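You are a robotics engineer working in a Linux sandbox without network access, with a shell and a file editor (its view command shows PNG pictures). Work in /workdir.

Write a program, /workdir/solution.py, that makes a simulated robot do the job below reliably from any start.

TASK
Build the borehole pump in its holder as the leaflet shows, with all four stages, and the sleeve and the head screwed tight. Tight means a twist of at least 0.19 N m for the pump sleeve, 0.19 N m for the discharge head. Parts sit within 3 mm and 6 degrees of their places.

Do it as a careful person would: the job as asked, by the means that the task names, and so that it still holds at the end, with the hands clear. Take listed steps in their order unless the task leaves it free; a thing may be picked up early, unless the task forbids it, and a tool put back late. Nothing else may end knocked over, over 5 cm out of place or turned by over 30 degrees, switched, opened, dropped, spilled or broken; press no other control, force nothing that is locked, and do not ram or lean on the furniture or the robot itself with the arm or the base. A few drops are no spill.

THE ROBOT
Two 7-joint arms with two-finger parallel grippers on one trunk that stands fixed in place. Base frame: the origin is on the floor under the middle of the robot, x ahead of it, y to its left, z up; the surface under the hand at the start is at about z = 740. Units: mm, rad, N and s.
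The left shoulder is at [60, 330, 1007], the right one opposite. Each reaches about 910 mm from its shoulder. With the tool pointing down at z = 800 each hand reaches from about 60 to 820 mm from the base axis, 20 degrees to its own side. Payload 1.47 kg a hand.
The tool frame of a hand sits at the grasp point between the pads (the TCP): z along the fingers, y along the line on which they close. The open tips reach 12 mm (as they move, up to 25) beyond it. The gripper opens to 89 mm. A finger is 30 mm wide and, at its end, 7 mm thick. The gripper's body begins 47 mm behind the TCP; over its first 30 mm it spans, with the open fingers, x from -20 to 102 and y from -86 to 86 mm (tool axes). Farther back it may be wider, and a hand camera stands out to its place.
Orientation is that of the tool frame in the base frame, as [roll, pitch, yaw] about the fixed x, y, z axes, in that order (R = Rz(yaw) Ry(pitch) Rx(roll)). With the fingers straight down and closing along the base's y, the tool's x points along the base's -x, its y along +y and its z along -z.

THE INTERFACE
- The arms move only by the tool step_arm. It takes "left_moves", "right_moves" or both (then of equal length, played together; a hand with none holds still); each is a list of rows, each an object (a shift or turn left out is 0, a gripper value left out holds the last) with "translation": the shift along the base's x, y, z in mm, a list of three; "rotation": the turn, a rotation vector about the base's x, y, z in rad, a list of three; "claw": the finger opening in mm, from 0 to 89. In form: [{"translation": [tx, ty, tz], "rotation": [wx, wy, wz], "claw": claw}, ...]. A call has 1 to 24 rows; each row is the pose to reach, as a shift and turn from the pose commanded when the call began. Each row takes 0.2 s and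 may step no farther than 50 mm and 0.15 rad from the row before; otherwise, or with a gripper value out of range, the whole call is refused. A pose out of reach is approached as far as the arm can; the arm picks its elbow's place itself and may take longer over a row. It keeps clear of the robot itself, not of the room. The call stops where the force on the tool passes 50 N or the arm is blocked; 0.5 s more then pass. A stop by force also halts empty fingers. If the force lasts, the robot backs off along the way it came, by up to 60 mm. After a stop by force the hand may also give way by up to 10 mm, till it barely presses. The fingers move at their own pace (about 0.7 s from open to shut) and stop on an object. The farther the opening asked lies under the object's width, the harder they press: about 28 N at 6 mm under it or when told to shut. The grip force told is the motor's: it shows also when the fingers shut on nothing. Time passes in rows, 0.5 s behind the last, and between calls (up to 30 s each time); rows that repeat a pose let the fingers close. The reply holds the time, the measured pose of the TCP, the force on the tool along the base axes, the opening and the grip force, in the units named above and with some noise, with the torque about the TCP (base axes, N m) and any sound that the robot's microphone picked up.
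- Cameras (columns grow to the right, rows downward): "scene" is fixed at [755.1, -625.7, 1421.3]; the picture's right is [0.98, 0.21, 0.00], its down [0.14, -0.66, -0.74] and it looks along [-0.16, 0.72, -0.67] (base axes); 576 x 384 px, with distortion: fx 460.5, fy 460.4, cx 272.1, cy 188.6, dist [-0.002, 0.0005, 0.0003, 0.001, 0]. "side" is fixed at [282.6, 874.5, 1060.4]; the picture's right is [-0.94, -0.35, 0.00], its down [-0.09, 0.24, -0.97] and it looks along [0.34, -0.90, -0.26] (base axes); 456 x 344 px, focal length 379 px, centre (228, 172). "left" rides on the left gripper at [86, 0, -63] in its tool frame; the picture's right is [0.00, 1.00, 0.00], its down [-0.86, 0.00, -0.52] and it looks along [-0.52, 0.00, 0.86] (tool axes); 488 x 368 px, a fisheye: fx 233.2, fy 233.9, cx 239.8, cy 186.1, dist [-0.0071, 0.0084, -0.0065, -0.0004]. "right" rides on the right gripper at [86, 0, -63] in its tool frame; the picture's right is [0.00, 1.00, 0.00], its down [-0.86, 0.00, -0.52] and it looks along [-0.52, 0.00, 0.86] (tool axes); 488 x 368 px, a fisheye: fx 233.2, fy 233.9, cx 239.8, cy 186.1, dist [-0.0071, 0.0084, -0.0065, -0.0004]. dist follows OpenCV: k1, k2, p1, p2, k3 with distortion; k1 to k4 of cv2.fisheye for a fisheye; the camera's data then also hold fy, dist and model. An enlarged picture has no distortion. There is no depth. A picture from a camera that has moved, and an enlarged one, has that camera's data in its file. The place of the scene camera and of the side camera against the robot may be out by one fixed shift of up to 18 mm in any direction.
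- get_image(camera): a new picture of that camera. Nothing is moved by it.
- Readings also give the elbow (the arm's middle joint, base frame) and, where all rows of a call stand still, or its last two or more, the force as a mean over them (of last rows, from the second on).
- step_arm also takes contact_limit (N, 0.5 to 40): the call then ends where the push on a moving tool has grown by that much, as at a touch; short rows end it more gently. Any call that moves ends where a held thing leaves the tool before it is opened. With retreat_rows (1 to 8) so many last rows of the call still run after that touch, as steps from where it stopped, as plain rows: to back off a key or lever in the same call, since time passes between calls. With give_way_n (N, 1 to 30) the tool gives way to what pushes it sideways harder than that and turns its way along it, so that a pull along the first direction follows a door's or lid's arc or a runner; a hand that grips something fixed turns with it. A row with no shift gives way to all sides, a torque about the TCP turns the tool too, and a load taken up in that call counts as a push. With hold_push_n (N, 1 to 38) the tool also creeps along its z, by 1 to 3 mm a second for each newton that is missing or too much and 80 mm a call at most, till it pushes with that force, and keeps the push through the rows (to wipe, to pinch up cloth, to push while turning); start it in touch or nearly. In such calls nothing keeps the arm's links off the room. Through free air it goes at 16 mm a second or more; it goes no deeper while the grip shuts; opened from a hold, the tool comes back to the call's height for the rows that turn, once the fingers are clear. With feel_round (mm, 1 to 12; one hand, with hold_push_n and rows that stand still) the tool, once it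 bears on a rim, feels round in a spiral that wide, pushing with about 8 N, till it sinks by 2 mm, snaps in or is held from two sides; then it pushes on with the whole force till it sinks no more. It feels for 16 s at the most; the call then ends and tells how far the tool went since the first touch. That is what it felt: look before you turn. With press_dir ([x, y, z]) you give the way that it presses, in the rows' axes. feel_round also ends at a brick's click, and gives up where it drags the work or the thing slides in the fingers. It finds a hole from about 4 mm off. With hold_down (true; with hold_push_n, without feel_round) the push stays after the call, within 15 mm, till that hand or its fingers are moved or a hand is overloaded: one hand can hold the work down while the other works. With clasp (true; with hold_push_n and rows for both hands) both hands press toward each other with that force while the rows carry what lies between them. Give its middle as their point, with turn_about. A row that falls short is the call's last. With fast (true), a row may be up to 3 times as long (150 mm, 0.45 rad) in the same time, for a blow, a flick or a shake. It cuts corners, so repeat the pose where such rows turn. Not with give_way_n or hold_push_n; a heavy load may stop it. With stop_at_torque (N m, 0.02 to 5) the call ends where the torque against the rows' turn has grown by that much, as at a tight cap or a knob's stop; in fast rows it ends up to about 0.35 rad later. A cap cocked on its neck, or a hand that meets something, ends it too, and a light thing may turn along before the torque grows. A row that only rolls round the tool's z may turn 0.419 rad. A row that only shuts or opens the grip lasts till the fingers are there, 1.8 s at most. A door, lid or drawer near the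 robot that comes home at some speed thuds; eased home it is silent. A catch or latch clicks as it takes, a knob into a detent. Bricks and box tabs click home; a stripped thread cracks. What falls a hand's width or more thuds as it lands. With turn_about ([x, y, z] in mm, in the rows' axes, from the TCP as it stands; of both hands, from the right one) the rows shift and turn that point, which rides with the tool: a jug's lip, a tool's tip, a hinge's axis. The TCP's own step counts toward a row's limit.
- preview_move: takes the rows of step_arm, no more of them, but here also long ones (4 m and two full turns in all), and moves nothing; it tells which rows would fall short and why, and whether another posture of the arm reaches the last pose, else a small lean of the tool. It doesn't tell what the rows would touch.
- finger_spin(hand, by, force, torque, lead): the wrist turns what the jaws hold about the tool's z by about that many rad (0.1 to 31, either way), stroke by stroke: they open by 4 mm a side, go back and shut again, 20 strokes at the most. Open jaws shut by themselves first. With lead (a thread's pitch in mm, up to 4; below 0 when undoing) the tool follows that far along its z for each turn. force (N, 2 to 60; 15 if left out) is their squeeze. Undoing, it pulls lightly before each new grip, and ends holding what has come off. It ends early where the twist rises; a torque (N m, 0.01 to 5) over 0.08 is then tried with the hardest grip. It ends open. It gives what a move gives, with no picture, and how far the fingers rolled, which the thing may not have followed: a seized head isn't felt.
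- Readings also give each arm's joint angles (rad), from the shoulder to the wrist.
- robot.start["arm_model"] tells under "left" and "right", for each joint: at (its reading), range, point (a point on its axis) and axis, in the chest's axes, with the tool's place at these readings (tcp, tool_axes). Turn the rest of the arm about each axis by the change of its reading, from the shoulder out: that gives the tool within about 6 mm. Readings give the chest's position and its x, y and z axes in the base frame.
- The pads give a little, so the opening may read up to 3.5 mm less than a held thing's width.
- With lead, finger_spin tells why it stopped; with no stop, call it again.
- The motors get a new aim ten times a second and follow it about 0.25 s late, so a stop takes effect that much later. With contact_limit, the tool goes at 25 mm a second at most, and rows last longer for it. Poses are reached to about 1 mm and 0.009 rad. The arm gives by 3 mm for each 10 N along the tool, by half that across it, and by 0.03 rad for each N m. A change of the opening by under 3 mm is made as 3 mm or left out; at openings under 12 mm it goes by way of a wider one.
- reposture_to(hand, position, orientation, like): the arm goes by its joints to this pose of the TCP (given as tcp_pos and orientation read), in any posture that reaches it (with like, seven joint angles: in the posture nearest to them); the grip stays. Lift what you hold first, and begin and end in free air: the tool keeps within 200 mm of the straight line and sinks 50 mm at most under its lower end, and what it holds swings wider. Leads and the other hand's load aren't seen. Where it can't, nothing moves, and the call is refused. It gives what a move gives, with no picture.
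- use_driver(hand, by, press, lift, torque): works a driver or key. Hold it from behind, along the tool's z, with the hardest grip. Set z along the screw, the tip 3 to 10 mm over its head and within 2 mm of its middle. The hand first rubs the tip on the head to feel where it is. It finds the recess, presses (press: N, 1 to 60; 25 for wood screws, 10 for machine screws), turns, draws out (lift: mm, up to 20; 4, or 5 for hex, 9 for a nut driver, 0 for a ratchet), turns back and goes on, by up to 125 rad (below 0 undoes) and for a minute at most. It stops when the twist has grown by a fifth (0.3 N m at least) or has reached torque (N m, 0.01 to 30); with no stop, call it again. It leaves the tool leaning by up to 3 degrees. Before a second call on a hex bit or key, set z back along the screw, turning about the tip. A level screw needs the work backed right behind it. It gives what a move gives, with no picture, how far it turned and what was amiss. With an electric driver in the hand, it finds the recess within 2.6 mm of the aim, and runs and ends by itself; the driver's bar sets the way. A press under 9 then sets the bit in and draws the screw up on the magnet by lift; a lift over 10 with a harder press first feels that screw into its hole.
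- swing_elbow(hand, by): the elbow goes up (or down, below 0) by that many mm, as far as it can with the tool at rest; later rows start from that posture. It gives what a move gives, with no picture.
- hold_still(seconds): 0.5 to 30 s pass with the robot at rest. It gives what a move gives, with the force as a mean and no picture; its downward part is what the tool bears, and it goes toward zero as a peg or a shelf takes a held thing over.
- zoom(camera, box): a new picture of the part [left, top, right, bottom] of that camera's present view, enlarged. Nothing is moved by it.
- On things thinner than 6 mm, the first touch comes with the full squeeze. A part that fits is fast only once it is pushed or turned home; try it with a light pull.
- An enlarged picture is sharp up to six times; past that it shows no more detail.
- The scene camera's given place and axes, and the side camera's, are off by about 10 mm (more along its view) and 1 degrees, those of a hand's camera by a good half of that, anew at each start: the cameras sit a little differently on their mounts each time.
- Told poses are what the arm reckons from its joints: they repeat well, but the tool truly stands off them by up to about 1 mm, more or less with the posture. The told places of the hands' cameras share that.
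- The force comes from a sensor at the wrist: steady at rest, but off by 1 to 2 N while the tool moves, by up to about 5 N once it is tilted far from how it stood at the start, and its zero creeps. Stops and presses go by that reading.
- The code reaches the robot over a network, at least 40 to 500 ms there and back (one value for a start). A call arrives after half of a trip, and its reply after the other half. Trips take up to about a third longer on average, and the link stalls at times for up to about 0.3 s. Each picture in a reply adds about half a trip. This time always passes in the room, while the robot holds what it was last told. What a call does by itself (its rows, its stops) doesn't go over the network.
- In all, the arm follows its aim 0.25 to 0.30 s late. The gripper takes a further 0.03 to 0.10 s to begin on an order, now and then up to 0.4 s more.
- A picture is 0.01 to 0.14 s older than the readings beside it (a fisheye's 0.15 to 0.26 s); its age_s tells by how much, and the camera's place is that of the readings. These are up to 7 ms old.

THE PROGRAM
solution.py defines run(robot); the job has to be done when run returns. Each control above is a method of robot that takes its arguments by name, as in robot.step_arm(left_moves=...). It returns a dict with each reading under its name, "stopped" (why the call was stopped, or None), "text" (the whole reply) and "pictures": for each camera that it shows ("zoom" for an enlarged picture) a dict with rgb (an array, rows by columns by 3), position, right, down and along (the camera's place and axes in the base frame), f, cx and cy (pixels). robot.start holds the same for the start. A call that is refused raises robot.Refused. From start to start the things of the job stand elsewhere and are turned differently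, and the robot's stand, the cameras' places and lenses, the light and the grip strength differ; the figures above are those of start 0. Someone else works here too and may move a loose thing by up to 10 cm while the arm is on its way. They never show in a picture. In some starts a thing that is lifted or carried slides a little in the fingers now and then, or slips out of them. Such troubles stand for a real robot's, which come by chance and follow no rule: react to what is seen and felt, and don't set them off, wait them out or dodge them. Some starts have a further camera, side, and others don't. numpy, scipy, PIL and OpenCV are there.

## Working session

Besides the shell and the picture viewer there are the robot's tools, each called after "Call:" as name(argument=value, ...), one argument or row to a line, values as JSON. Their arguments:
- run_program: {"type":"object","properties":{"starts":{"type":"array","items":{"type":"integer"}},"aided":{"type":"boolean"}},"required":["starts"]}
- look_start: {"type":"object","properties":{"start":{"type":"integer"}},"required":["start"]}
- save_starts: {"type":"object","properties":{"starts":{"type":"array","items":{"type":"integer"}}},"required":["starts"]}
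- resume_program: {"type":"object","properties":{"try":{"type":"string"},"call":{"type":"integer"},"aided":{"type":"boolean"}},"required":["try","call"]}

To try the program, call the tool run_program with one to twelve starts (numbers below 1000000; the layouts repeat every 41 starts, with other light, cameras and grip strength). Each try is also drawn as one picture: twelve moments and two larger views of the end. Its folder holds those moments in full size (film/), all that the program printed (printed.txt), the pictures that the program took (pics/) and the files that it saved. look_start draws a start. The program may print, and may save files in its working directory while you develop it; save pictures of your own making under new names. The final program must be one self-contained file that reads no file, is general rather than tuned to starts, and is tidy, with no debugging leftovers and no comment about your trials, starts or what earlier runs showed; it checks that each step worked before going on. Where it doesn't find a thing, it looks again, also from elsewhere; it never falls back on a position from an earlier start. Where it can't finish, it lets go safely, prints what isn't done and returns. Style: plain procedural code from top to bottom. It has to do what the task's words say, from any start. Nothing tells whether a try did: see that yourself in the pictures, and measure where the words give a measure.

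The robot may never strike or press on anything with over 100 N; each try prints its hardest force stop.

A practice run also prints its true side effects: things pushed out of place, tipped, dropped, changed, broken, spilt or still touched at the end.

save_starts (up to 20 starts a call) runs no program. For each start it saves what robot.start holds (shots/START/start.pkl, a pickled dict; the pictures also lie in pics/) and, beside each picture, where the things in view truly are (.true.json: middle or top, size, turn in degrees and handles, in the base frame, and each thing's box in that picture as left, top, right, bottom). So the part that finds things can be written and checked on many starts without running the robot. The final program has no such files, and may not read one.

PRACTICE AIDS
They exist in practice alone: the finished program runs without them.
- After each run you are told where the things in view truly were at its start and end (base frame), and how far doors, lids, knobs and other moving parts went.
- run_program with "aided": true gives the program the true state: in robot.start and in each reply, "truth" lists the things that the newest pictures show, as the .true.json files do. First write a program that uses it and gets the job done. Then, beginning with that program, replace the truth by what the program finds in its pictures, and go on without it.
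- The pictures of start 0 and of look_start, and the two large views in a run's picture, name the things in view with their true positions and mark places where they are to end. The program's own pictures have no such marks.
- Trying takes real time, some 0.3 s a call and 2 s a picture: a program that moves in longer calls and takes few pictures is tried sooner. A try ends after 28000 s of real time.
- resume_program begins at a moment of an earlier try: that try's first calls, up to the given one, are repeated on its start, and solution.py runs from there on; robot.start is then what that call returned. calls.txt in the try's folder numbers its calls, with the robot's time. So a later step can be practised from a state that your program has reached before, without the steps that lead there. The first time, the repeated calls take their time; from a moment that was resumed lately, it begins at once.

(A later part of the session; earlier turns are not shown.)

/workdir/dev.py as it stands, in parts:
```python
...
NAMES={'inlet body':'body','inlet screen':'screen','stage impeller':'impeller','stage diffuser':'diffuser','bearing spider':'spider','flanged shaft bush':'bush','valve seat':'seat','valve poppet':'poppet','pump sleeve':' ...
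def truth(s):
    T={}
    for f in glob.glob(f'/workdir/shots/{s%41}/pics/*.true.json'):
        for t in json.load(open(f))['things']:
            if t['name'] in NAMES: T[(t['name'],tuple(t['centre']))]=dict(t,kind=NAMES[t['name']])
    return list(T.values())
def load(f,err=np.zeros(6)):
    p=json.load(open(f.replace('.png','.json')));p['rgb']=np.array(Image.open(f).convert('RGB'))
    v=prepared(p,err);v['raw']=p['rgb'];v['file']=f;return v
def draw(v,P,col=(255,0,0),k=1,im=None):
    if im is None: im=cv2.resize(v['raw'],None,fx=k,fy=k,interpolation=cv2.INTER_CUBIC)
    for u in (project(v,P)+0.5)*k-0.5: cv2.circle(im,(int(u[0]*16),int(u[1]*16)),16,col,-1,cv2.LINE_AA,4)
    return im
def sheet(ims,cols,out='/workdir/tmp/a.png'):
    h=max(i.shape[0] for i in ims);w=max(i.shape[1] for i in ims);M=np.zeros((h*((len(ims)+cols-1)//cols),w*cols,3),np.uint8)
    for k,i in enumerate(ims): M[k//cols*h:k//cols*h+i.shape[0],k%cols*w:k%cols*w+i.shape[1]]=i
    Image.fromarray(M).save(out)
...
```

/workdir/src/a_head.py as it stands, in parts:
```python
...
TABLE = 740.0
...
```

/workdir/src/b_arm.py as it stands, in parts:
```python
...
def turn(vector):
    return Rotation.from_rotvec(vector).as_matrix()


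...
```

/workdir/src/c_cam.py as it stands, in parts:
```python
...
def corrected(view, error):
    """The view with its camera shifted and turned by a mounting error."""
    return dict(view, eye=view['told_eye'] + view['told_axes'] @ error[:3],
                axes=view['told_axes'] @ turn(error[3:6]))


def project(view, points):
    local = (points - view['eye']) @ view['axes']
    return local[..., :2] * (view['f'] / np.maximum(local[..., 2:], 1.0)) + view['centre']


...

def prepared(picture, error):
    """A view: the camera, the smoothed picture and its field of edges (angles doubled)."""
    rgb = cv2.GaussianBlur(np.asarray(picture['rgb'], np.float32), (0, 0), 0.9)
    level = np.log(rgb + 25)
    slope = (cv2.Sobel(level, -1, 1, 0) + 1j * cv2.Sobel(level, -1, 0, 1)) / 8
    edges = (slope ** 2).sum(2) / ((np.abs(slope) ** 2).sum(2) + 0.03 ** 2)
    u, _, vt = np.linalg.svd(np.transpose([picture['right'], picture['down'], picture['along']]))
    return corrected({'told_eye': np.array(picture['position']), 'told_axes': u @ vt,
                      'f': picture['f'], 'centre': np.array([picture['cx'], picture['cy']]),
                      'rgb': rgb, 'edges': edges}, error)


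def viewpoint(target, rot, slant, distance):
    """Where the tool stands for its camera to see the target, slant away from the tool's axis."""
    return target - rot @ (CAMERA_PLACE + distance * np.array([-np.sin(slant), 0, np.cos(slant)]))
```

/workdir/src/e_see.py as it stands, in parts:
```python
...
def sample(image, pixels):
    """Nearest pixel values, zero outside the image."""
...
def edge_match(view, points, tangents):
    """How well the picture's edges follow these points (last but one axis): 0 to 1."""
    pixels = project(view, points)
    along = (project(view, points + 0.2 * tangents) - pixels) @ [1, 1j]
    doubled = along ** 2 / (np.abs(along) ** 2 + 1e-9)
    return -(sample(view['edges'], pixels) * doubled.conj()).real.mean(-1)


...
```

```bash
cd /workdir; cat lib0.py | head -150; cat mont.py; ls runs/025_start12 runs/025_start12/pics; ls shots/12 shots/12/pics; python3 - <<'E'
import json
d=json.load(open('/workdir/shots/12/pics/000_scene.true.json'))
for t in d['things']: print(t)
E
```

```text
import numpy as np, cv2, time
from scipy.spatial.transform import Rotation as Rot
DOWN=np.array([[-1.,0,0],[0,1,0],[0,0,-1]])
class S: pass
def rz(a): return Rot.from_rotvec([0,0,a]).as_matrix()
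def ry(a): return Rot.from_rotvec([0,a,0]).as_matrix()
def rx(a): return Rot.from_rotvec([a,0,0]).as_matrix()
def init(robot):
    S.robot=robot;S.r=robot.start;S.arm=robot.start.get('arm_model') or {'left': {'at': [1.57341, -0.50946, -1.17181, 2.12773, -0.49288, 1.26467, -2.52793], 'range': [[-3.05433, 3.05433], [-2.02458, 2.05949], [-3.05433, 3.05433], [-0.05236, 3.15905], [-3.05433, 3.05433], [-1.65806, 3.10669], [-3.05433, 3.05433]], 'point': [[60.0, 330.0, 0.0], [60.0, 330.0, 0.0], [60.4, 472.9, 255.8], [108.7, 455.0, 265.7], [413.9, 285.5, 228.0], [413.9, 285.5, 228.0], [476.3, 241.9, 131.0]], 'axis': [[0.0, 0.0, -1.0], [1.0, -0.0026, 0.0], [-0.0012, -0.4877, -0.873], [0.3905, 0.8035, -0.4494], [-0.7808, 0.5476, 0.3006], [0.5747, 0.8183, 0.0021], [-0.0018, -0.0013, 1.0]], 'slides': [False, False, False, False, False, False, False], 'tcp': [476.6, 242.1, -18.8], 'tool_axes': [[-1.0, -0.0013, -0.0018], [-0.0013, 1.0, 0.0013], [0.0018, 0.0013, -1.0]]}, 'right': {'at': [1.42576, -0.47543, -0.87266, 2.17136, -0.3721, 1.3062, -2.42985], 'range': [[-3.05433, 3.05433], [-2.02458, 2.05949], [-3.05433, 3.05433], [-0.05236, 3.15905], [-3.05433, 3.05433], [-1.65806, 3.10669], [-3.05433, 3.05433]], 'point': [[60.0, -330.0, 0.0], [60.0, -330.0, 0.0], [40.6, -462.7, 260.5], [84.7, -438.8, 275.9], [367.7, -231.7, 256.7], [367.7, -231.7, 256.7], [425.4, -182.0, 159.9]], 'axis': [[0.0, 0.0, 1.0], [-0.9895, 0.1446, 0.0], [-0.0662, -0.4529, 0.8891], [-0.5375, 0.7669, 0.3507], [0.7309, 0.6311, -0.2597], [-0.6536, 0.7568, -0.0004], [0.0016, 0.0009, -1.0]], 'slides': [False, False, False, False, False, False, False], 'tcp': [425.6, -181.8, 10.1], 'tool_axes': [[-1.0, -0.0006, -0.0016], [-0.0006, 1.0, 0.0009], [0.0016, 0.0009, -1.0]]}}
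def call(name,**k):
    r=getattr(S.robot,name)(**k)
    if 'left_tcp_pos' in r: S.r=r
    return r
def pose(h): return np.array(S.r[h+'_tcp_pos']),Rot.from_euler('xyz',S.r[h+'_orientation']).as_matrix()
def show(h,tag=''):
    r=S.r
    print(tag,'t',r['clock'],'p',r[h+'_tcp_pos'],'o',r[h+'_orientation'],'F',r[h+'_wrist_force'],'M',r[h+'_moment'],'w',r[h+'_grip_width'],r[h+'_gripper_force'],'stop',r['stopped'])
def extra(r):
    return [l for l in r['text'].split('\n') if not l.startswith(('left_','right_','chest','clock'))]
def goto(h,p=None,R=None,claw=None,step=45,hold=0,**k):
    p0,R0=pose(h)
    p=p0 if p is None else np.array(p,float); R=R0 if R is None else R
    d=p-p0;w=Rot.from_matrix(R@R0.T).as_rotvec()
    n=int(max(1,np.ceil(np.linalg.norm(d)/step),np.ceil(np.linalg.norm(w)/0.14)))
    done=0
    while done<n:
        m=min(24-hold,n-done)
        rows=[{'translation':(d*i/n).tolist(),'rotation':(w*i/n).tolist()} for i in range(1,m+1)]
        done+=m
        if done==n: rows+=[dict(rows[-1]) for _ in range(hold)]
        if claw is not None:
            for x in rows:x['claw']=claw
        r=call('step_arm',**{h+'_moves':rows},**k)
        if r['stopped']: break
    return r
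def grip(h,w,n=1):
    return call('step_arm',**{h+'_moves':[{'claw':w}]*n})
def campose(h):
    p,R=pose(h)
    s,c=0.5186,0.855
    return dict(position=p+R@[86,0,-63],right=R@[0,1,0],down=R@[-c,0,-s],along=R@[-s,0,c],f=233.2,fy=233.9,cx=239.8,cy=186.1,dist=[-0.0071,0.0084,-0.0065,-0.0004],model='fisheye')
def project(p,P):
    P=np.asarray(P,float)
    d=P-np.asarray(p['position'])
    x=d@np.asarray(p['right']);y=d@np.asarray(p['down']);z=d@np.asarray(p['along'])
    f=p['f'];fy=p.get('fy',f)
    if p.get('model')=='fisheye':
        r=np.hypot(x,y);th=np.arctan2(r,z);k=p['dist']
        t2=th*th
        td=th*(1+t2*(k[0]+t2*(k[1]+t2*(k[2]+t2*k[3]))))
        s=td/np.maximum(r,1e-9)
        return np.stack([p['cx']+f*x*s,p['cy']+fy*y*s],-1)
    z=np.maximum(z,1e-6)
    return np.stack([p['cx']+f*x/z,p['cy']+fy*y/z],-1)
def zoom_at(h,P,rad):
    c=campose(h) if h in('left','right') else S.robot.start['pictures'][h]
    uv=project(c,P);d=np.linalg.norm(np.array(P)-c['position']);r=c['f']*rad/d
    H,W=(368,488) if h in('left','right') else c['rgb'].shape[:2]
    box=[int(max(0,uv[0]-r)),int(max(0,uv[1]-r)),int(min(W,uv[0]+r)),int(min(H,uv[1]+r))]
    return call('zoom',camera=h,box=box)['pictures']['zoom']
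SH={'left':np.array([60,330,1007.]),'right':np.array([60,-330,1007.])}
def ori(yaw,tilt=0): return rz(yaw)@ry(tilt)@DOWN
def az(h,p): d=np.array(p)-SH[h]; return np.arctan2(d[1],d[0])
def move(h,p,R,claw=None,hold=1,step=45,preview=False,**k):
    p0,R0=pose(h);p=np.array(p,float)
    def split(R):
        z=-R[:,2];ax=np.cross([0,0,1],z);s=np.linalg.norm(ax)
        w=ax/max(s,1e-9)*np.arctan2(s,z[2])
        Y=Rot.from_rotvec(-w).as_matrix()@R@DOWN.T
        return w,np.arctan2(Y[1,0],Y[0,0])
    w0,y0=split(R0);w1,y1=split(R)
    j7=S.r[h+'_joint angles'][6]
    rel0=np.pi+(j7 if h=='left' else -j7)
    a0=az(h,p0); y0=y0+2*np.pi*np.round((a0+rel0-y0)/(2*np.pi))
    a1=az(h,p); y1=a1+(y1-a1)%(2*np.pi)
    n=int(max(1,np.ceil(np.linalg.norm(p-p0)/step),np.ceil((abs(y1-y0)+np.linalg.norm(w1-w0))/0.12)))
    W=[(p0+(p-p0)*i/n,Rot.from_rotvec(w0+(w1-w0)*i/n).as_matrix()@ori(y0+(y1-y0)*i/n)) for i in range(1,n+1)]
    W+=[W[-1]]*hold
    while W:
        pc,Rc=pose(h);ch,W=W[:18],W[18:]
        rows=[{'translation':(a-pc).tolist(),'rotation':Rot.from_matrix(b@Rc.T).as_rotvec().tolist()} for a,b in ch]
        if claw is not None:
            for x in rows:x['claw']=claw
        r=call('step_arm',**{h+'_moves':rows},**k)
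        if r['stopped']: break
    return r
def view_pose(P,yaw,elev,dist,tilt=0):
    # camera sees P from horizontal direction yaw, at angle elev from vertical
    R=ori(yaw,tilt)
    c=np.array(P)+dist*(rz(yaw)@[-np.sin(elev),0,np.cos(elev)])
    return c-R@[86,0,-63],R
def tip(w): return -30.04+np.sqrt(55**2-(w/2-9.03)**2)
def truth(name,near=None):
    T=[t for t in S.r['truth'] if name in t['name']]
    if near is not None: T.sort(key=lambda t:np.hypot(t['centre'][0]-near[0],t['centre'][1]-near[1]))
    return T[0] if T else None
def tshow(name,near=None):
    t=truth(name,near); print('   T',name,t and (t['centre'],t['yaw'],t['tilt'],t['foot_top_z']))
def settle(h,p,R):
    for i in range(2):
        p0,R0=pose(h)
        if np.linalg.norm(p-p0)<0.25 and Rot.from_matrix(R@R0.T).magnitude()<0.003: break
        goto(h,p,R,hold=1)
def pick(h,xy,z,w,yaw,tilt=0,up=960):
    R=ori(yaw,tilt);p=np.array([xy[0],xy[1],z],float)
    move(h,[xy[0],xy[1],max(z+80,900)],R,claw=min(89,w+16))
    move(h,p+[0,0,25],R)
    r=goto(h,p,R,contact_limit=8);settle(h,p,R);show(h,'down')
    grip(h,max(0,w-8),2);show(h,'grip')
    q=pose(h)[0]
    move(h,[xy[0],xy[1],up],R);show(h,'up')
    return q
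def lower(h,dz,lim,tag=''):
    r=goto(h,pose(h)[0]-[0,0,dz],step=5,contact_limit=lim);show(h,'lower'+tag);print(extra(r)[1:]);return r
def repo(h,p,R):
    s=1 if h=='left' else -1
    a=az(h,p); yv=R[:,1]; yaw=np.arctan2(-yv[0],yv[1]); rel=(yaw-a)%(2*np.pi)
    return call('reposture_to',hand=h,position=list(map(float,p)),orientation=Rot.from_matrix(R).as_euler('xyz').tolist(),like=[-s*a,0.2,0,1.7,0,1.2,s*(rel-np.pi)])
def park(h):
    s=1 if h=='left' else -1
    p,R=pose(h);move(h,[p[0],p[1],max(p[2],990)],R)
    move(h,[400,s*430,1030],ori(np.pi))
def mv(h,p,R,**k):
    r=move(h,p,R,**k)
    e=np.linalg.norm(pose(h)[0]-p)
    if e>2.5: print('SHORT',e,p,S.r[h+'_joint angles'],r['stopped'])
    return r
HH={'left':np.array([570.55,80.0]),'right':np.array([570.5,81.3])}
def do(h,name,xy,zt,w,yaw,yaw2,seat,top,op=10):
    H=HH[h]
    R=ori(yaw);p=np.array([xy[0],xy[1],740+zt+tip(w)])
    mv(h,[*xy,985],R,claw=min(89,w+16));mv(h,p+[0,0,25],R)
    goto(h,p,R,contact_limit=8,hold=1)
    grip(h,max(0,w-8),2);show(h,name+' grip')
    off=pose(h)[0][2]-740;dxy=pose(h)[0][:2]-xy
    mv(h,[*xy,985],R)
    R2=ori(yaw2);dxy=(rz(yaw2-yaw)@[*dxy,0])[:2]
    mv(h,[*(H+dxy),985],R2);mv(h,[*(H+dxy),top+8+off],R2)
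    zoom_at(h,[*H,top+5],45)
    z=max(850,seat+off+1)
    lower(h,pose(h)[0][2]-z,5);tshow(name,H)
    grip(h,w+op,3);mv(h,[*H,960],R2);zoom_at(h,[*H,seat+10],45);tshow(name,H)
import pickle,os
def chain(h,Q):
    m=S.arm[h];R=np.tile(np.eye(3),(len(Q),1,1));t=np.zeros((len(Q),3));A=[];O=[]
    for k in range(7):
        A.append(R@m['axis'][k]);O.append(R@m['point'][k]+t)
        T=Rot.from_rotvec(A[-1]*(Q[:,k,None]-m['at'][k])).as_matrix()
        R=T@R;t=np.einsum('nij,nj->ni',T,t-O[-1])+O[-1]
    return R@m['tcp']+t,R@np.transpose(m['tool_axes']),np.stack(A,1),np.stack(O,1)
import sys
from PIL import Image
def mont(files,out,cols=3,scale=1,rot=0):
    ims=[Image.open(f).convert('RGB') for f in files]
    if rot: ims=[i.rotate(rot) for i in ims]
    if scale!=1: ims=[i.resize((int(i.width*scale),int(i.height*scale)),Image.LANCZOS) for i in ims]
    w=max(i.width for i in ims);h=max(i.height for i in ims)
    rows=(len(ims)+cols-1)//cols
    M=Image.new('RGB',(w*cols,h*rows))
    for k,i in enumerate(ims): M.paste(i,((k%cols)*w,(k//cols)*h))
    M.save(out)
if __name__=='__main__':
    mont(sys.argv[5:],sys.argv[1],int(sys.argv[2]),float(sys.argv[3]),int(sys.argv[4]))
runs/025_start12:
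calls.txt
film
film.png
pics
printed.txt
solution.py
truth.json

runs/025_start12/pics:
000_left.json
000_left.png
000_right.json
000_right.png
000_scene.json
000_scene.png
000_side.json
000_side.png
005_zoom.json
005_zoom.png
007_zoom.json
007_zoom.png
010_zoom.json
010_zoom.png
012_zoom.json
012_zoom.png
016_zoom.json
016_zoom.png
019_zoom.json
019_zoom.png
021_zoom.json
021_zoom.png
024_zoom.json
024_zoom.png
shots/12:
pics
start.pkl

shots/12/pics:
000_left.json
000_left.png
000_left.true.json
000_right.json
000_right.png
000_right.true.json
000_scene.json
000_scene.png
000_scene.true.json
000_side.json
000_side.png
000_side.true.json
{'name': 'inlet body', 'centre': [624.0, 199.0, 813.0], 'size': [58.0, 58.0, 146.0], 'yaw': -80.0, 'tilt': 0, 'foot_top_z': [740.0, 886.0], 'box': [237, 184, 255, 229]}
{'name': 'inlet screen', 'centre': [753.0, -143.0, 752.0], 'size': [58.0, 58.0, 24.0], 'yaw': -77.0, 'tilt': 0, 'foot_top_z': [740.0, 764.0], 'box': [224, 155, 240, 169]}
{'name': 'stage impeller', 'centre': [447.0, 216.0, 749.0], 'size': [40.0, 40.0, 19.0], 'yaw': -115.0, 'tilt': 0, 'foot_top_z': [740.0, 759.0], 'box': [295, 227, 309, 237]}
{'name': 'stage diffuser', 'centre': [482.0, 132.0, 750.0], 'size': [51.0, 48.0, 20.0], 'yaw': 74.0, 'tilt': 0, 'foot_top_z': [740.0, 760.0], 'box': [287, 206, 303, 221]}
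{'name': 'stage impeller', 'centre': [630.0, 333.0, 749.0], 'size': [40.0, 40.0, 19.0], 'yaw': -20.0, 'tilt': 0, 'foot_top_z': [740.0, 759.0], 'box': [227, 245, 241, 256]}
{'name': 'stage diffuser', 'centre': [764.0, -268.0, 750.0], 'size': [51.0, 48.0, 20.0], 'yaw': 21.0, 'tilt': 0, 'foot_top_z': [740.0, 760.0], 'box': [230, 141, 244, 152]}
{'name': 'stage impeller', 'centre': [517.0, 207.0, 749.0], 'size': [40.0, 40.0, 19.0], 'yaw': 2.0, 'tilt': 0, 'foot_top_z': [740.0, 759.0], 'box': [273, 223, 287, 233]}
{'name': 'stage diffuser', 'centre': [709.0, 103.0, 750.0], 'size': [51.0, 48.0, 20.0], 'yaw': 6.0, 'tilt': 0, 'foot_top_z': [740.0, 760.0], 'box': [219, 195, 235, 209]}
{'name': 'stage impeller', 'centre': [527.0, 489.0, 749.0], 'size': [40.0, 40.0, 19.0], 'yaw': 114.0, 'tilt': 0, 'foot_top_z': [740.0, 759.0], 'box': [250, 286, 265, 298]}
{'name': 'stage diffuser', 'centre': [433.0, -131.0, 750.0], 'size': [51.0, 48.0, 20.0], 'yaw': -83.0, 'tilt': 0, 'foot_top_z': [740.0, 760.0], 'box': [311, 166, 326, 178]}
{'name': 'bearing spider', 'centre': [760.0, 324.0, 748.0], 'size': [51.0, 48.0, 16.0], 'yaw': 129.0, 'tilt': 0, 'foot_top_z': [740.0, 756.0], 'box': [183, 235, 201, 250]}
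{'name': 'flanged shaft bush', 'centre': [580.0, 413.0, 752.0], 'size': [18.0, 18.0, 24.0], 'yaw': -48.0, 'tilt': 0, 'foot_top_z': [740.0, 764.0], 'box': [241, 263, 247, 273]}
{'name': 'valve seat', 'centre': [533.0, 47.0, 749.0], 'size': [51.0, 48.0, 18.0], 'yaw': -11.0, 'tilt': 0, 'foot_top_z': [740.0, 758.0], 'box': [276, 191, 291, 204]}
{'name': 'valve poppet', 'centre': [553.0, -62.0, 754.0], 'size': [30.0, 30.0, 28.0], 'yaw': 4.0, 'tilt': 0, 'foot_top_z': [740.0, 768.0], 'box': [278, 174, 287, 183]}
{'name': 'pump sleeve', 'centre': [656.0, -198.0, 769.0], 'size': [58.0, 58.0, 136.0], 'yaw': -171.0, 'tilt': 90, 'foot_top_z': [740.0, 798.0], 'box': [253, 138, 269, 169]}
{'name': 'discharge head', 'centre': [722.0, -47.0, 762.0], 'size': [58.0, 58.0, 44.0], 'yaw': 82.0, 'tilt': 0, 'foot_top_z': [740.0, 784.0], 'box': [226, 166, 242, 184]}
```

```bash
cd /workdir; python3 mont.py tmp/a.png 4 1 0 runs/025_start12/pics/*zoom.png
```

```text
(no output)
```

View /workdir/tmp/a.png

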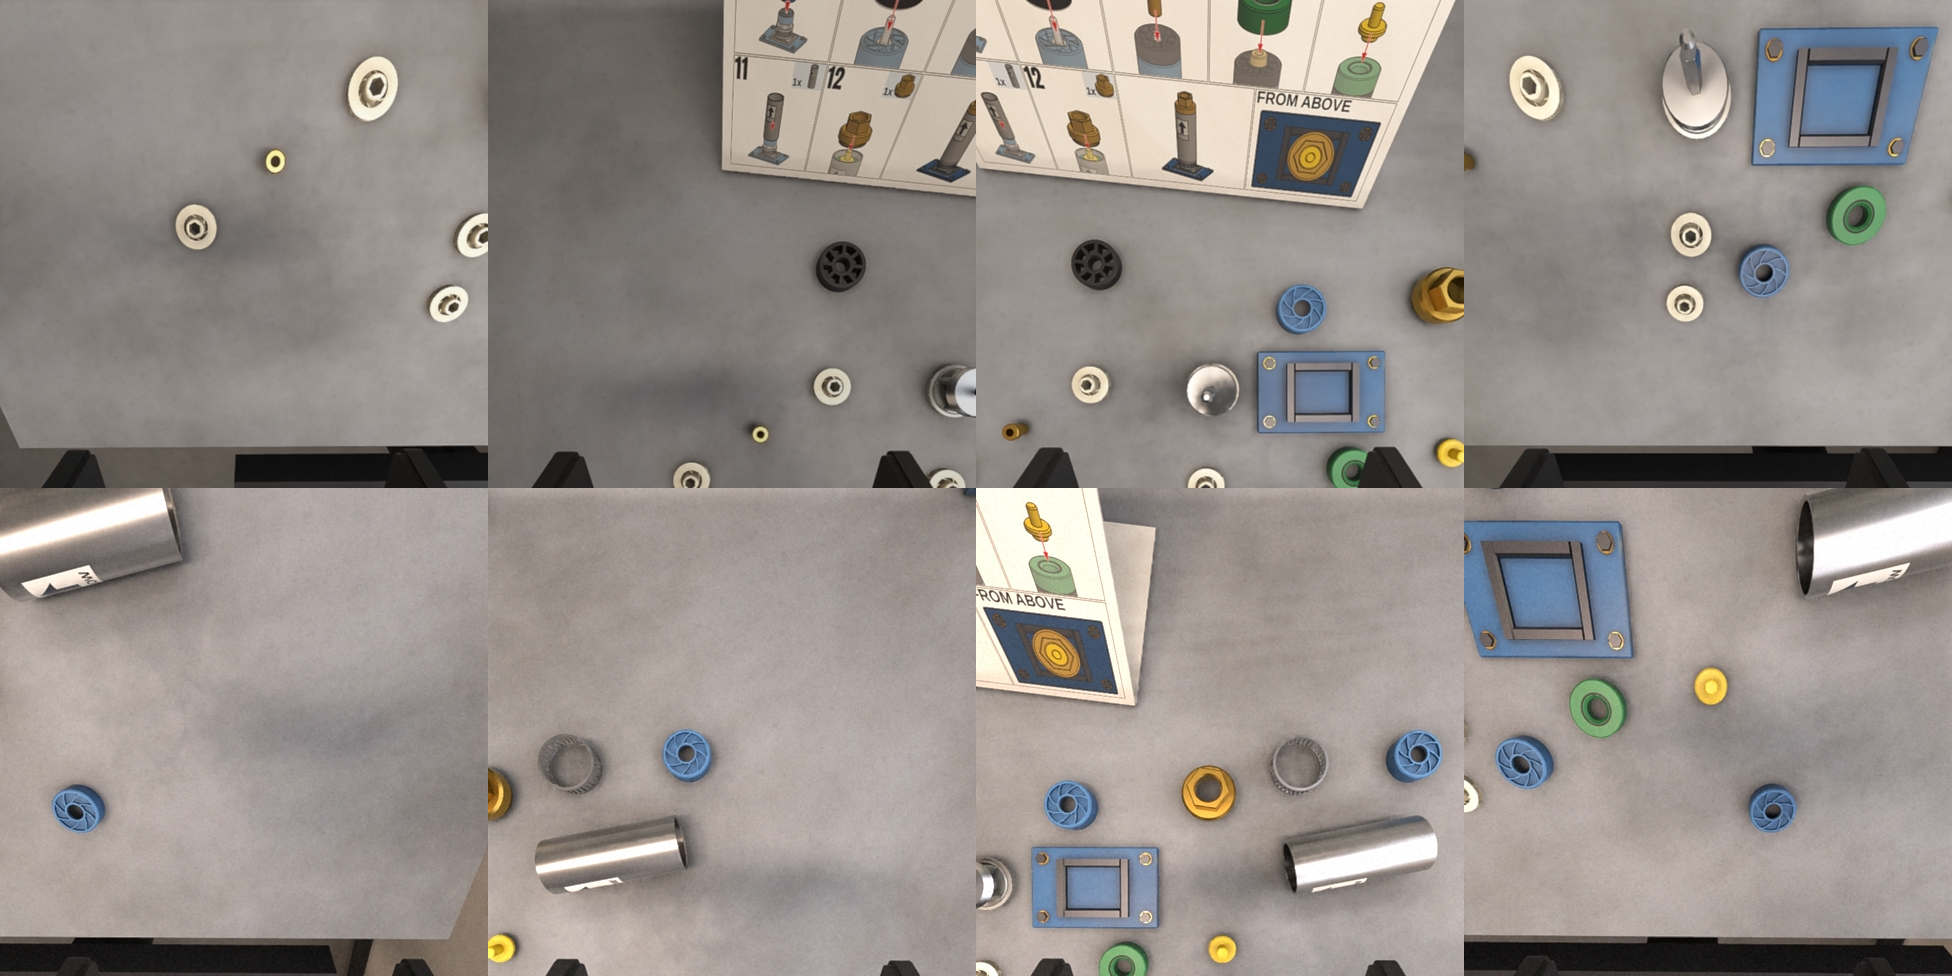

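```bash
cd /workdir; python3 mont.py tmp/a.png 6 0.66 0 $(for s in 15 16 20 27 31 12; do ls runs/025_start$s/pics/*zoom.png | sed -n '2p;3p;7p'; done)
```

```text
(no output)
```

View /workdir/tmp/a.png

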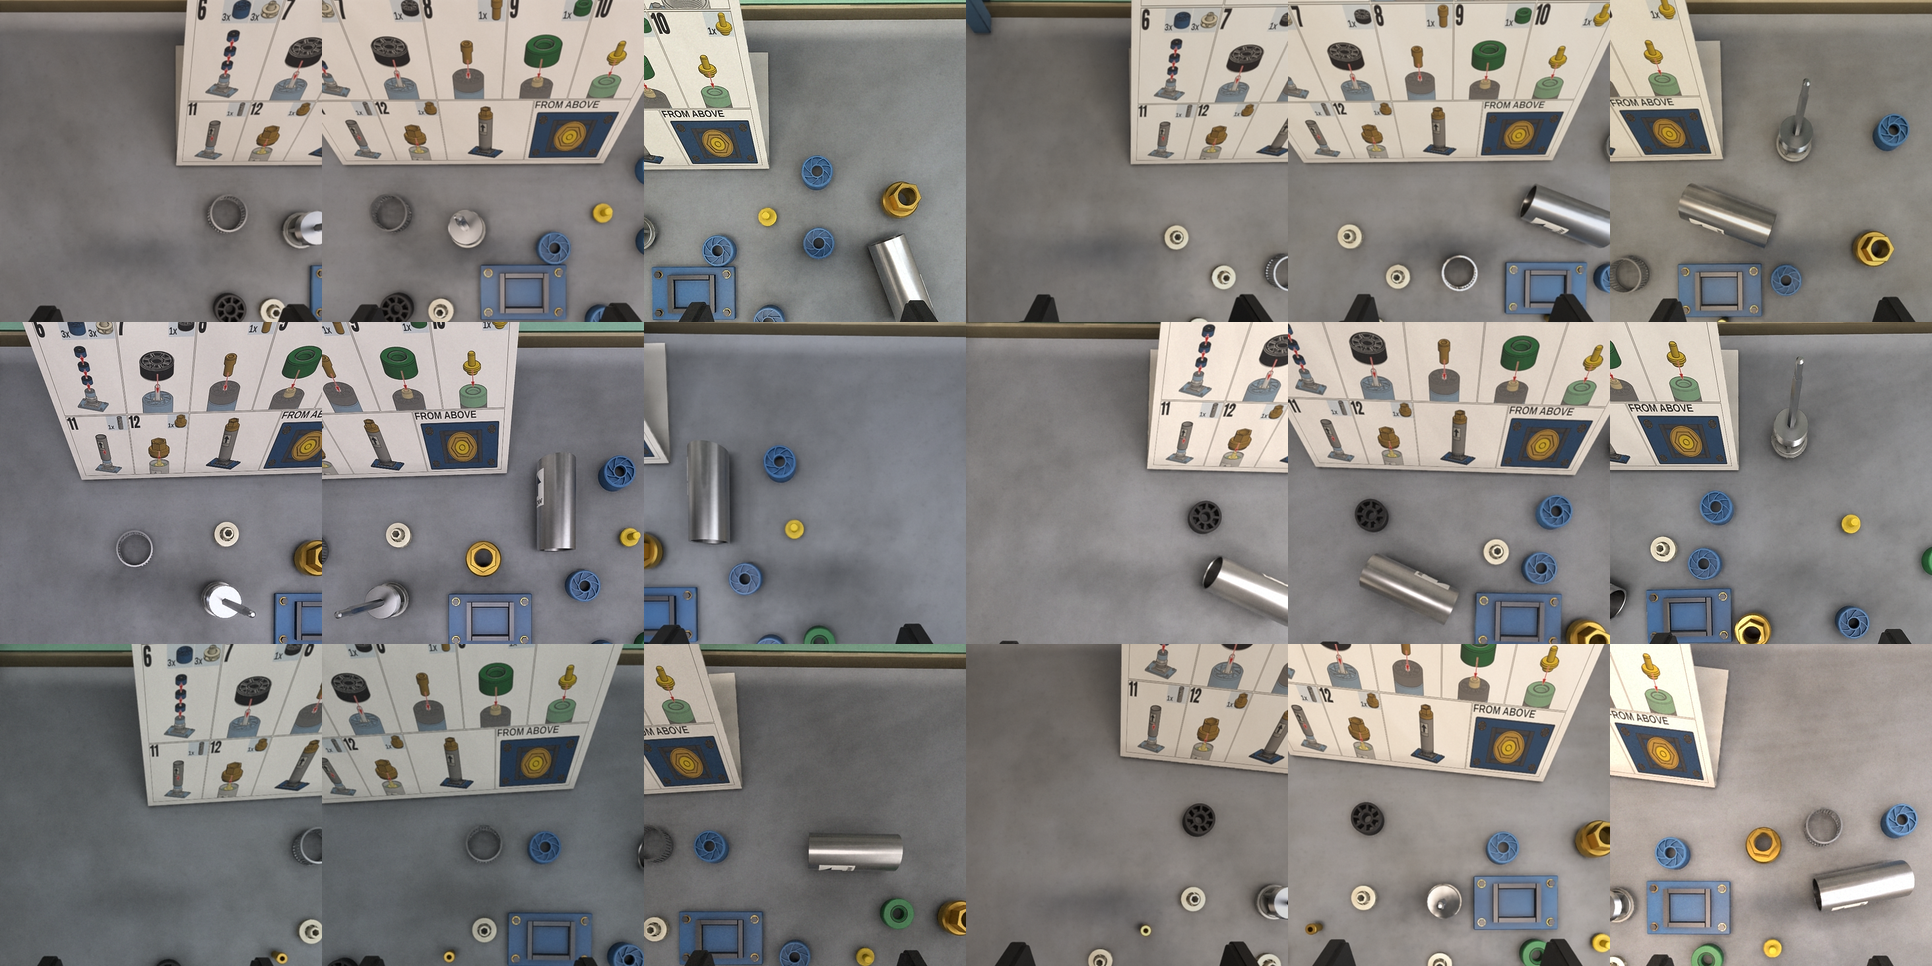

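```bash
cd /workdir; python3 - <<'E'
from dev import *
for s in (12,15):
    T=json.load(open(f'runs/025_start{s}/truth.json'))
    print([t for t in T if t['name'] not in NAMES])
print(json.load(open('shots/12/pics/000_scene.true.json')).keys())
print(open('runs/025_start12/pics/007_zoom.json').read())
print(open('runs/025_start12/calls.txt').read()[:1500])
# rectify leaflet plane for several leans
fs=sorted(glob.glob('runs/025_start27/pics/*zoom.png'))
V=[load(fs[i]) for i in (1,2,6)]
ims=[]
for v in V:
    X,Y=np.meshgrid(np.arange(1000,700,-1.),np.arange(600,-100,-1.),indexing='ij')
    ims.append(sample(v['raw'],project(v,np.stack([X,Y,X*0+740],-1))))
sheet(ims,1)
E
```

```text
[]
[]
dict_keys(['time_s', 'things'])
{"position": [643.1, 439.7, 1118.9], "right": [-0.0027, -1.0, 0.0015], "down": [-0.9996, 0.0027, 0.0275], "along": [-0.0275, -0.0014, -0.9996], "f": 335.2, "cx": 247.2, "cy": 388.6, "age_s": 0.213}
1 3.5 s reposture_to
2 7.1 s reposture_to
3 8.9 s reposture_to
4 9.3 s zoom
5 11.6 s reposture_to
6 11.9 s zoom
7 14.3 s reposture_to
8 14.7 s zoom
9 16.9 s reposture_to
10 17.4 s zoom
11 20.4 s reposture_to
12 22.9 s reposture_to
13 23.2 s zoom
14 26.4 s reposture_to
15 26.8 s zoom
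16 29.0 s reposture_to
17 29.4 s zoom
18 31.5 s reposture_to
19 31.9 s zoom
20 35.3 s reposture_to
```

View /workdir/tmp/a.png

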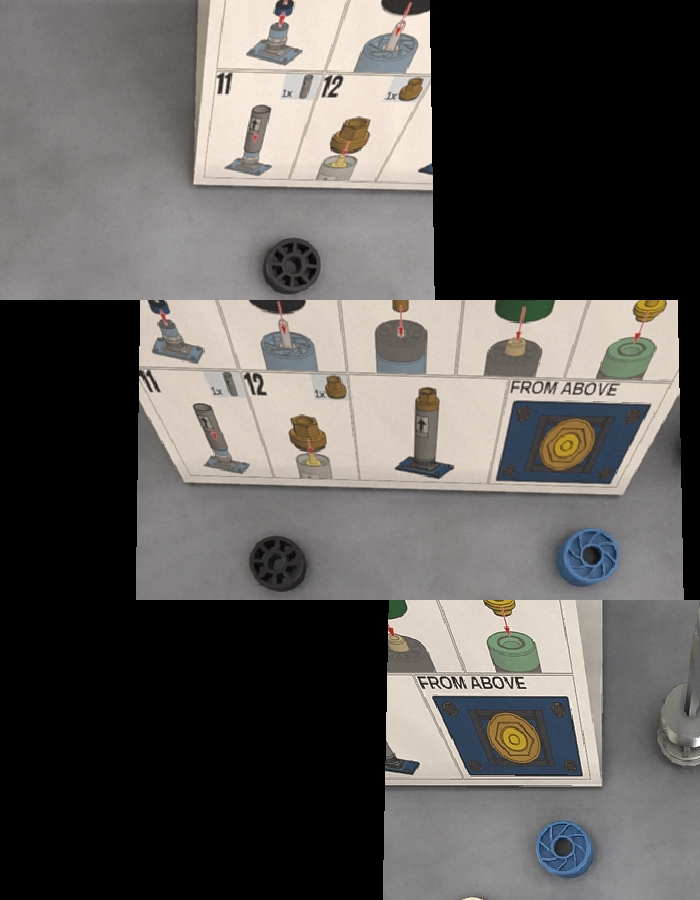

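```bash
cd /workdir; python3 - <<'E'
import re
s=open('src/c_cam.py').read()
old=s[s.index('def prepared'):s.index('def viewpoint')]
new='''def edge_field(rgb):
    """Edges as complex numbers: the size tells how clear they are, the angle is their doubled way."""
    level = np.log(rgb + 25)
    across, down = cv2.Sobel(level, -1, 1, 0) / 8, cv2.Sobel(level, -1, 0, 1) / 8
    power = (across ** 2 + down ** 2).sum(2) + 0.03 ** 2
    return ((down ** 2 - across ** 2).sum(2) - 2j * (across * down).sum(2)) / power


def prepared(picture, error):
    """A view: the camera, the smoothed picture, its edges and the colour of the table in it."""
    rgb = cv2.GaussianBlur(np.asarray(picture['rgb'], np.float32), (0, 0), 0.9)
    u, _, vt = np.linalg.svd(np.transpose([picture['right'], picture['down'], picture['along']]))
    return corrected({'told_eye': np.array(picture['position']), 'told_axes': u @ vt,
                      'f': picture['f'], 'centre': np.array([picture['cx'], picture['cy']]),
                      'rgb': rgb, 'edges': edge_field(rgb), 'free': np.ones(rgb.shape[:2], np.float32),
                      'grey': np.median(rgb[::4, ::4], (0, 1))}, error)


'''
s=s.replace(old,new).replace("a view: the camera","")
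open('src/c_cam.py','w').write(s)
s=open('src/e_see.py').read()
s=s.replace("return -(sample(view['edges'], pixels) * doubled.conj()).real.mean(-1)","return (sample(view['edges'], pixels) * doubled.conj()).real.mean(-1)")
open('src/e_see.py','w').write(s)
E
cat > src/f_find.py <<'E'


# ---------------------------------------------------------------- finding things

CELL = 2.0
CHART_CORNER = np.array([180.0, -660.0])
CHART_SIZE = (440, 720)


def chart(views, height, measure):
    """A measure of the pictures, laid flat on the plane at this height: the mean over the views."""
    total, count = 0, 1e-3
    cells = np.float32([[150, 300], [150, 400], [250, 300], [250, 400]])
    for view in views:
        pixels = project(view, np.c_[CHART_CORNER + cells * CELL, [height] * 4])
        warp = cv2.getPerspectiveTransform(np.float32(pixels), cells)
        flat = cv2.warpPerspective(view['rgb'] / np.float32(view['grey'] / 128), warp, CHART_SIZE,
                                   borderMode=cv2.BORDER_REPLICATE)
        seen = cv2.warpPerspective(view['free'], warp, CHART_SIZE)
        total, count = total + measure(flat) * seen, count + seen
    return total / count


def peaks(field, pattern, reach, yaws, count):
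    """The best places (x, y, yaw, score) of a pattern, given in its own axes, on a chart."""
    span = np.arange(-reach, reach + 1, CELL)
    scores = []
    for yaw in yaws:
        kernel = pattern((span + 1j * span[:, None]) * np.exp(-1j * yaw))
        if np.iscomplexobj(field):
            kernel = kernel * np.exp(2j * yaw)
        scores.append(sum(cv2.filter2D(np.float32(part(field)), -1, np.float32(part(kernel)))
                          for part in (np.real, np.imag)[:1 + np.iscomplexobj(field)]))
    best = np.max(scores, 0)
    rows, columns = np.nonzero(best == cv2.dilate(best, np.ones((9, 9))))
    order = np.argsort(-best[rows, columns])[:count]
    return [(*(CHART_CORNER + [column * CELL, row * CELL]), yaws[np.argmax([s[row, column] for s in scores])],
             best[row, column]) for row, column in zip(rows[order], columns[order])]


def box(local, half_x, half_y):
    return (np.abs(local.real) < half_x) & (np.abs(local.imag) < half_y)


def contrast(inside, around):
    around = around & ~inside
    return inside / inside.sum() - around / around.sum()
E
cat > t2.py <<'E'
from dev import *
import time
for s in (12,15,16,20,27,31):
    V=[load(f) for f in sorted(glob.glob(f'runs/025_start{s}/pics/*zoom.png'))]
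    t=time.time()
    F=chart(V,TABLE+5,lambda f:np.abs(edge_field(f)))
    L=peaks(F,lambda l:contrast(box(l-20,20,210),box(l-10,30,230)),260,np.arange(-0.5,0.51,0.035),3)
    print(s,np.array(L).tolist(),time.time()-t)
    B=chart(V,TABLE+8,lambda f:np.log((f[...,2]+10)/(f[...,0]+10)))
    H=peaks(B,lambda l:contrast(box(l,45,70)&~box(l,32,39),box(l,55,80)),100,np.arange(-1.6,1.6,0.1),3)
    print('  ',np.array(H).round(2).tolist(),time.time()-t)
    E=chart(V,TABLE+45,edge_field)
    Z=peaks(E,lambda l:contrast(box(l,68,26),box(l,80,26))*1.0+0.5*box(l,68,26)/box(l,68,26).sum(),100,np.arange(-1.6,1.6,0.1),3)
    print('  ',np.array(Z).round(2).tolist(),[(t['centre'],round(np.radians((t['yaw'])%180-90),2)) for t in truth(s) if t['kind']=='sleeve'],time.time()-t)
    if s==27: sheet([np.repeat(np.uint8(np.clip(a,0,1)*255)[...,None],3,2) for a in (F,B,np.abs(E))],3)
E
python3 t2.py
```

```text
12 [[834.0, 230.0, -0.11499999999999966, 0.5229799747467041], [838.0, 264.0, -0.11499999999999966, 0.5092873573303223], [476.0, 82.0, 0.3750000000000008, 0.34401434659957886]] 0.9914379119873047
   [[882.0, 106.0, -0.1, 0.27], [730.0, -46.0, -1.5, 0.25], [624.0, 80.0, 0.0, 0.18]] 1.4935176372528076
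   [[658.0, -194.0, -1.4, 1.24], [926.0, 464.0, 0.2, 0.69], [734.0, 88.0, -0.1, 0.68]] [([656.0, -198.0, 769.0], np.float64(-1.41))] 2.5710561275482178
15 [[772.0, 234.0, -0.009999999999999565, 0.4935309886932373], [772.0, 198.0, -0.009999999999999565, 0.4901350438594818], [760.0, 88.0, -0.07999999999999963, 0.40446391701698303]] 0.9943432807922363
   [[726.0, -214.0, 0.1, 0.27], [706.0, -66.0, -1.6, 0.16], [828.0, 62.0, -0.1, 0.16]] 1.6555519104003906
   [[594.0, -208.0, 0.4, 1.26], [988.0, 476.0, -1.6, 0.86], [694.0, 168.0, 0.0, 0.82]] [([593.0, -211.0, 769.0], np.float64(0.33))] 2.842561721801758
16 [[778.0, 216.0, 0.025000000000000466, 0.5180974006652832], [782.0, 60.0, 0.025000000000000466, 0.43880710005760193], [778.0, 114.0, -0.009999999999999565, 0.3847545087337494]] 0.7552342414855957
   [[642.0, -220.0, 0.4, 0.23], [826.0, 96.0, 0.0, 0.18], [574.0, 28.0, 0.0, 0.18]] 1.2081019878387451
   [[696.0, 8.0, 1.2, 1.47], [984.0, 508.0, -1.6, 0.91], [932.0, 206.0, 0.0, 0.76]] [([690.0, 8.0, 769.0], np.float64(1.19))] 2.2459285259246826
20 [[786.0, 370.0, 0.0600000000000005, 0.4673120677471161], [794.0, 250.0, 0.025000000000000466, 0.3517342507839203], [788.0, 302.0, 0.0600000000000005, 0.34973904490470886]] 0.736452579498291
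   [[660.0, 188.0, -1.5, 0.26], [842.0, 214.0, 0.0, 0.17], [856.0, 214.0, 0.1, 0.16]] 1.1896729469299316
   [[750.0, 66.0, -0.2, 0.99], [212.0, -370.0, -1.5, 0.72], [604.0, 172.0, -1.5, 0.7]] [([753.0, 78.0, 769.0], np.float64(-0.03))] 2.263118267059326
27 [[798.0, 206.0, -0.009999999999999565, 0.45976778864860535], [798.0, 176.0, -0.009999999999999565, 0.45782470703125], [800.0, 78.0, 0.0600000000000005, 0.44085246324539185]] 0.7742397785186768
   [[546.0, -32.0, -0.3, 0.26], [856.0, 50.0, -0.1, 0.14], [856.0, 70.0, 0.0, 0.13]] 1.2444088459014893
   [[614.0, 250.0, 1.1, 1.26], [610.0, 78.0, -1.5, 0.7], [214.0, -380.0, -1.6, 0.64]] [([620.0, 251.0, 769.0], np.float64(1.12))] 2.2789039611816406
31 [[790.0, 232.0, 0.09500000000000053, 0.4652515649795532], [788.0, 264.0, 0.09500000000000053, 0.4466339647769928], [438.0, 100.0, 0.4100000000000008, 0.4460721015930176]] 0.8506321907043457
   [[606.0, -308.0, -1.1, 0.25], [850.0, 120.0, 0.0, 0.21], [860.0, 120.0, 0.1, 0.21]] 1.3193447589874268
   [[702.0, -134.0, -1.6, 1.43], [974.0, 554.0, -1.5, 0.94], [1058.0, -458.0, 0.0, 0.76]] [([711.0, -135.0, 769.0], np.float64(1.52))] 2.36480450630188
```

View /workdir/tmp/a.png

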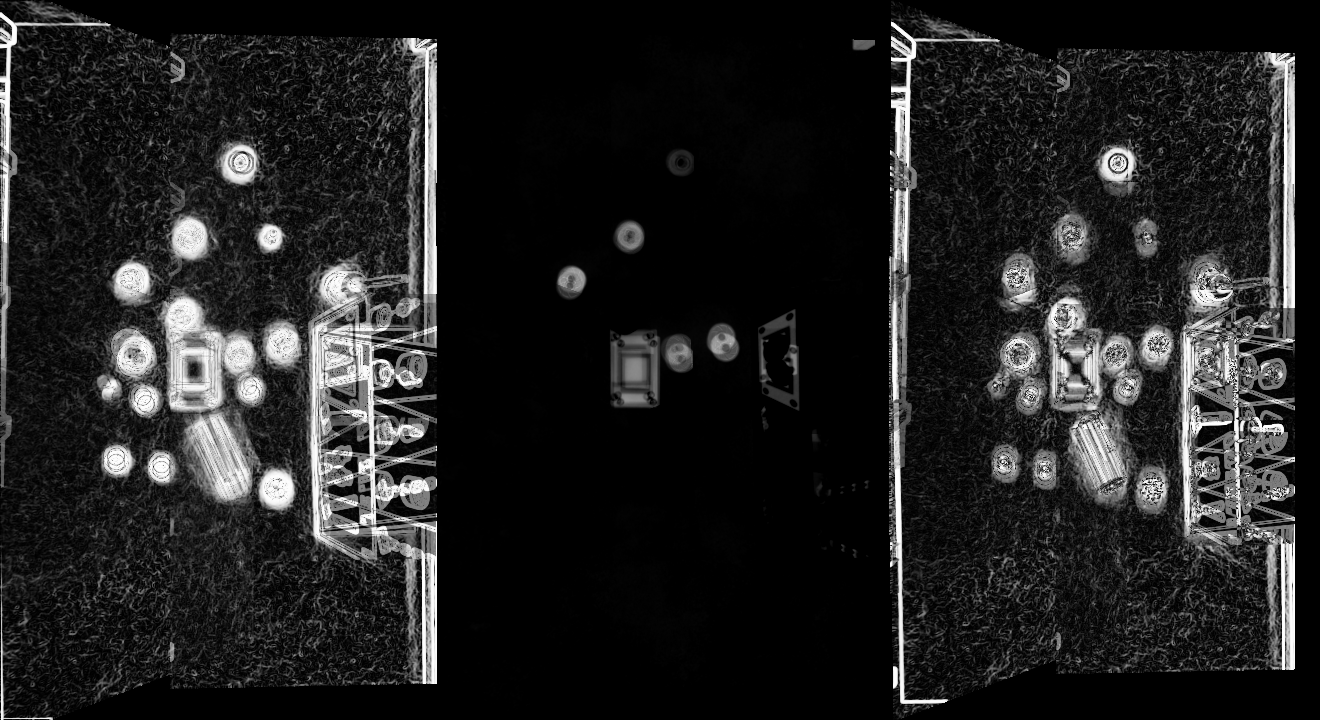

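```bash
cd /workdir; sed -i 's/CHART_CORNER = np.array(\[180.0, -660.0\])/CHART_CORNER = np.array([236.0, -660.0])/; s/CHART_SIZE = (440, 720)/CHART_SIZE = (362, 720)/' src/f_find.py
cat > t2.py <<'E'
from dev import *
import time
ims=[]
for s in (12,15,16,20,27,31):
    V=[load(f) for f in sorted(glob.glob(f'runs/025_start{s}/pics/*zoom.png'))]
    t=time.time()
    F=chart(V,TABLE+5,lambda f:np.clip(np.log(f.mean(2)/128+1e-3),-0.2,0.3))
    L=peaks(F,lambda l:contrast(box(l-6,6,210),box(l,12,230)),240,np.arange(-0.5,0.51,0.025),3)
    print(s,np.array(L).round(2).tolist(),time.time()-t)
    B=chart(V,TABLE+8,lambda f:np.clip(np.log((f[...,2]+10)/(f[...,0]+10)),0,0.3)/0.3)
    H=peaks(B,lambda l:contrast(box(l,45,70),box(l,53,78)),100,np.arange(-1.6,1.6,0.1),3)
    print('  ',np.array(H).round(2).tolist(),time.time()-t)
    x,y,a,_=L[0];R=turn([0,0,a]);u=np.linspace(0,1,30)[:,None];up=np.array([np.sin(.5),0,np.cos(.5)])*297
    P=np.vstack([[0,-210,0]+u*[0,420,0],[0,-210,0]+u*up,[0,210,0]+u*up])@R.T+[x,y,745]
    x,y,a,_=H[0];R=turn([0,0,a])
    P=np.vstack([P,np.array([[45,70,0],[-45,70,0],[45,-70,0],[-45,-70,0]])@R.T+[x,y,748]])
    ims+=[cv2.resize(draw(V[i],P),None,fx=.66,fy=.66,interpolation=cv2.INTER_AREA) for i in (1,2,6)]
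sheet(ims,6)
E
python3 t2.py
```

```text
12 [[850.0, 248.0, -0.12, 0.27], [854.0, 280.0, -0.12, 0.25], [856.0, 296.0, -0.12, 0.24]] 1.0810766220092773
   [[624.0, 80.0, 0.0, 0.57], [604.0, 80.0, 0.0, 0.43], [624.0, 42.0, 0.0, 0.4]] 1.6070280075073242
15 [[784.0, 214.0, -0.02, 0.23], [784.0, 168.0, -0.02, 0.2], [786.0, 326.0, 0.0, 0.2]] 0.827692985534668
   [[570.0, 126.0, 0.0, 0.43], [594.0, 94.0, -1.6, 0.39], [550.0, 126.0, 0.0, 0.37]] 1.4049575328826904
16 [[790.0, 230.0, 0.0, 0.29], [790.0, 168.0, 0.0, 0.24], [790.0, 100.0, 0.0, 0.2]] 1.1762783527374268
   [[574.0, 28.0, 0.0, 0.6], [592.0, 28.0, 0.0, 0.48], [554.0, 28.0, 0.0, 0.42]] 1.7496511936187744
20 [[800.0, 364.0, 0.03, 0.33], [802.0, 334.0, 0.03, 0.3], [802.0, 298.0, 0.03, 0.27]] 1.1968071460723877
   [[562.0, 180.0, 0.0, 0.51], [580.0, 180.0, 0.0, 0.5], [538.0, 210.0, -1.6, 0.44]] 1.7914910316467285
27 [[810.0, 198.0, -0.02, 0.3], [908.0, 190.0, -0.1, 0.14], [902.0, 126.0, -0.05, 0.12]] 1.0768914222717285
   [[570.0, 84.0, 0.0, 0.44], [570.0, 106.0, -0.1, 0.35], [614.0, 42.0, -1.6, 0.34]] 1.6769635677337646
31 [[802.0, 256.0, 0.05, 0.34], [800.0, 290.0, 0.05, 0.31], [806.0, 196.0, 0.05, 0.29]] 1.169992446899414
   [[566.0, 80.0, 0.0, 0.59], [586.0, 82.0, 0.0, 0.5], [544.0, 80.0, 0.0, 0.46]] 1.7994194030761719
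```

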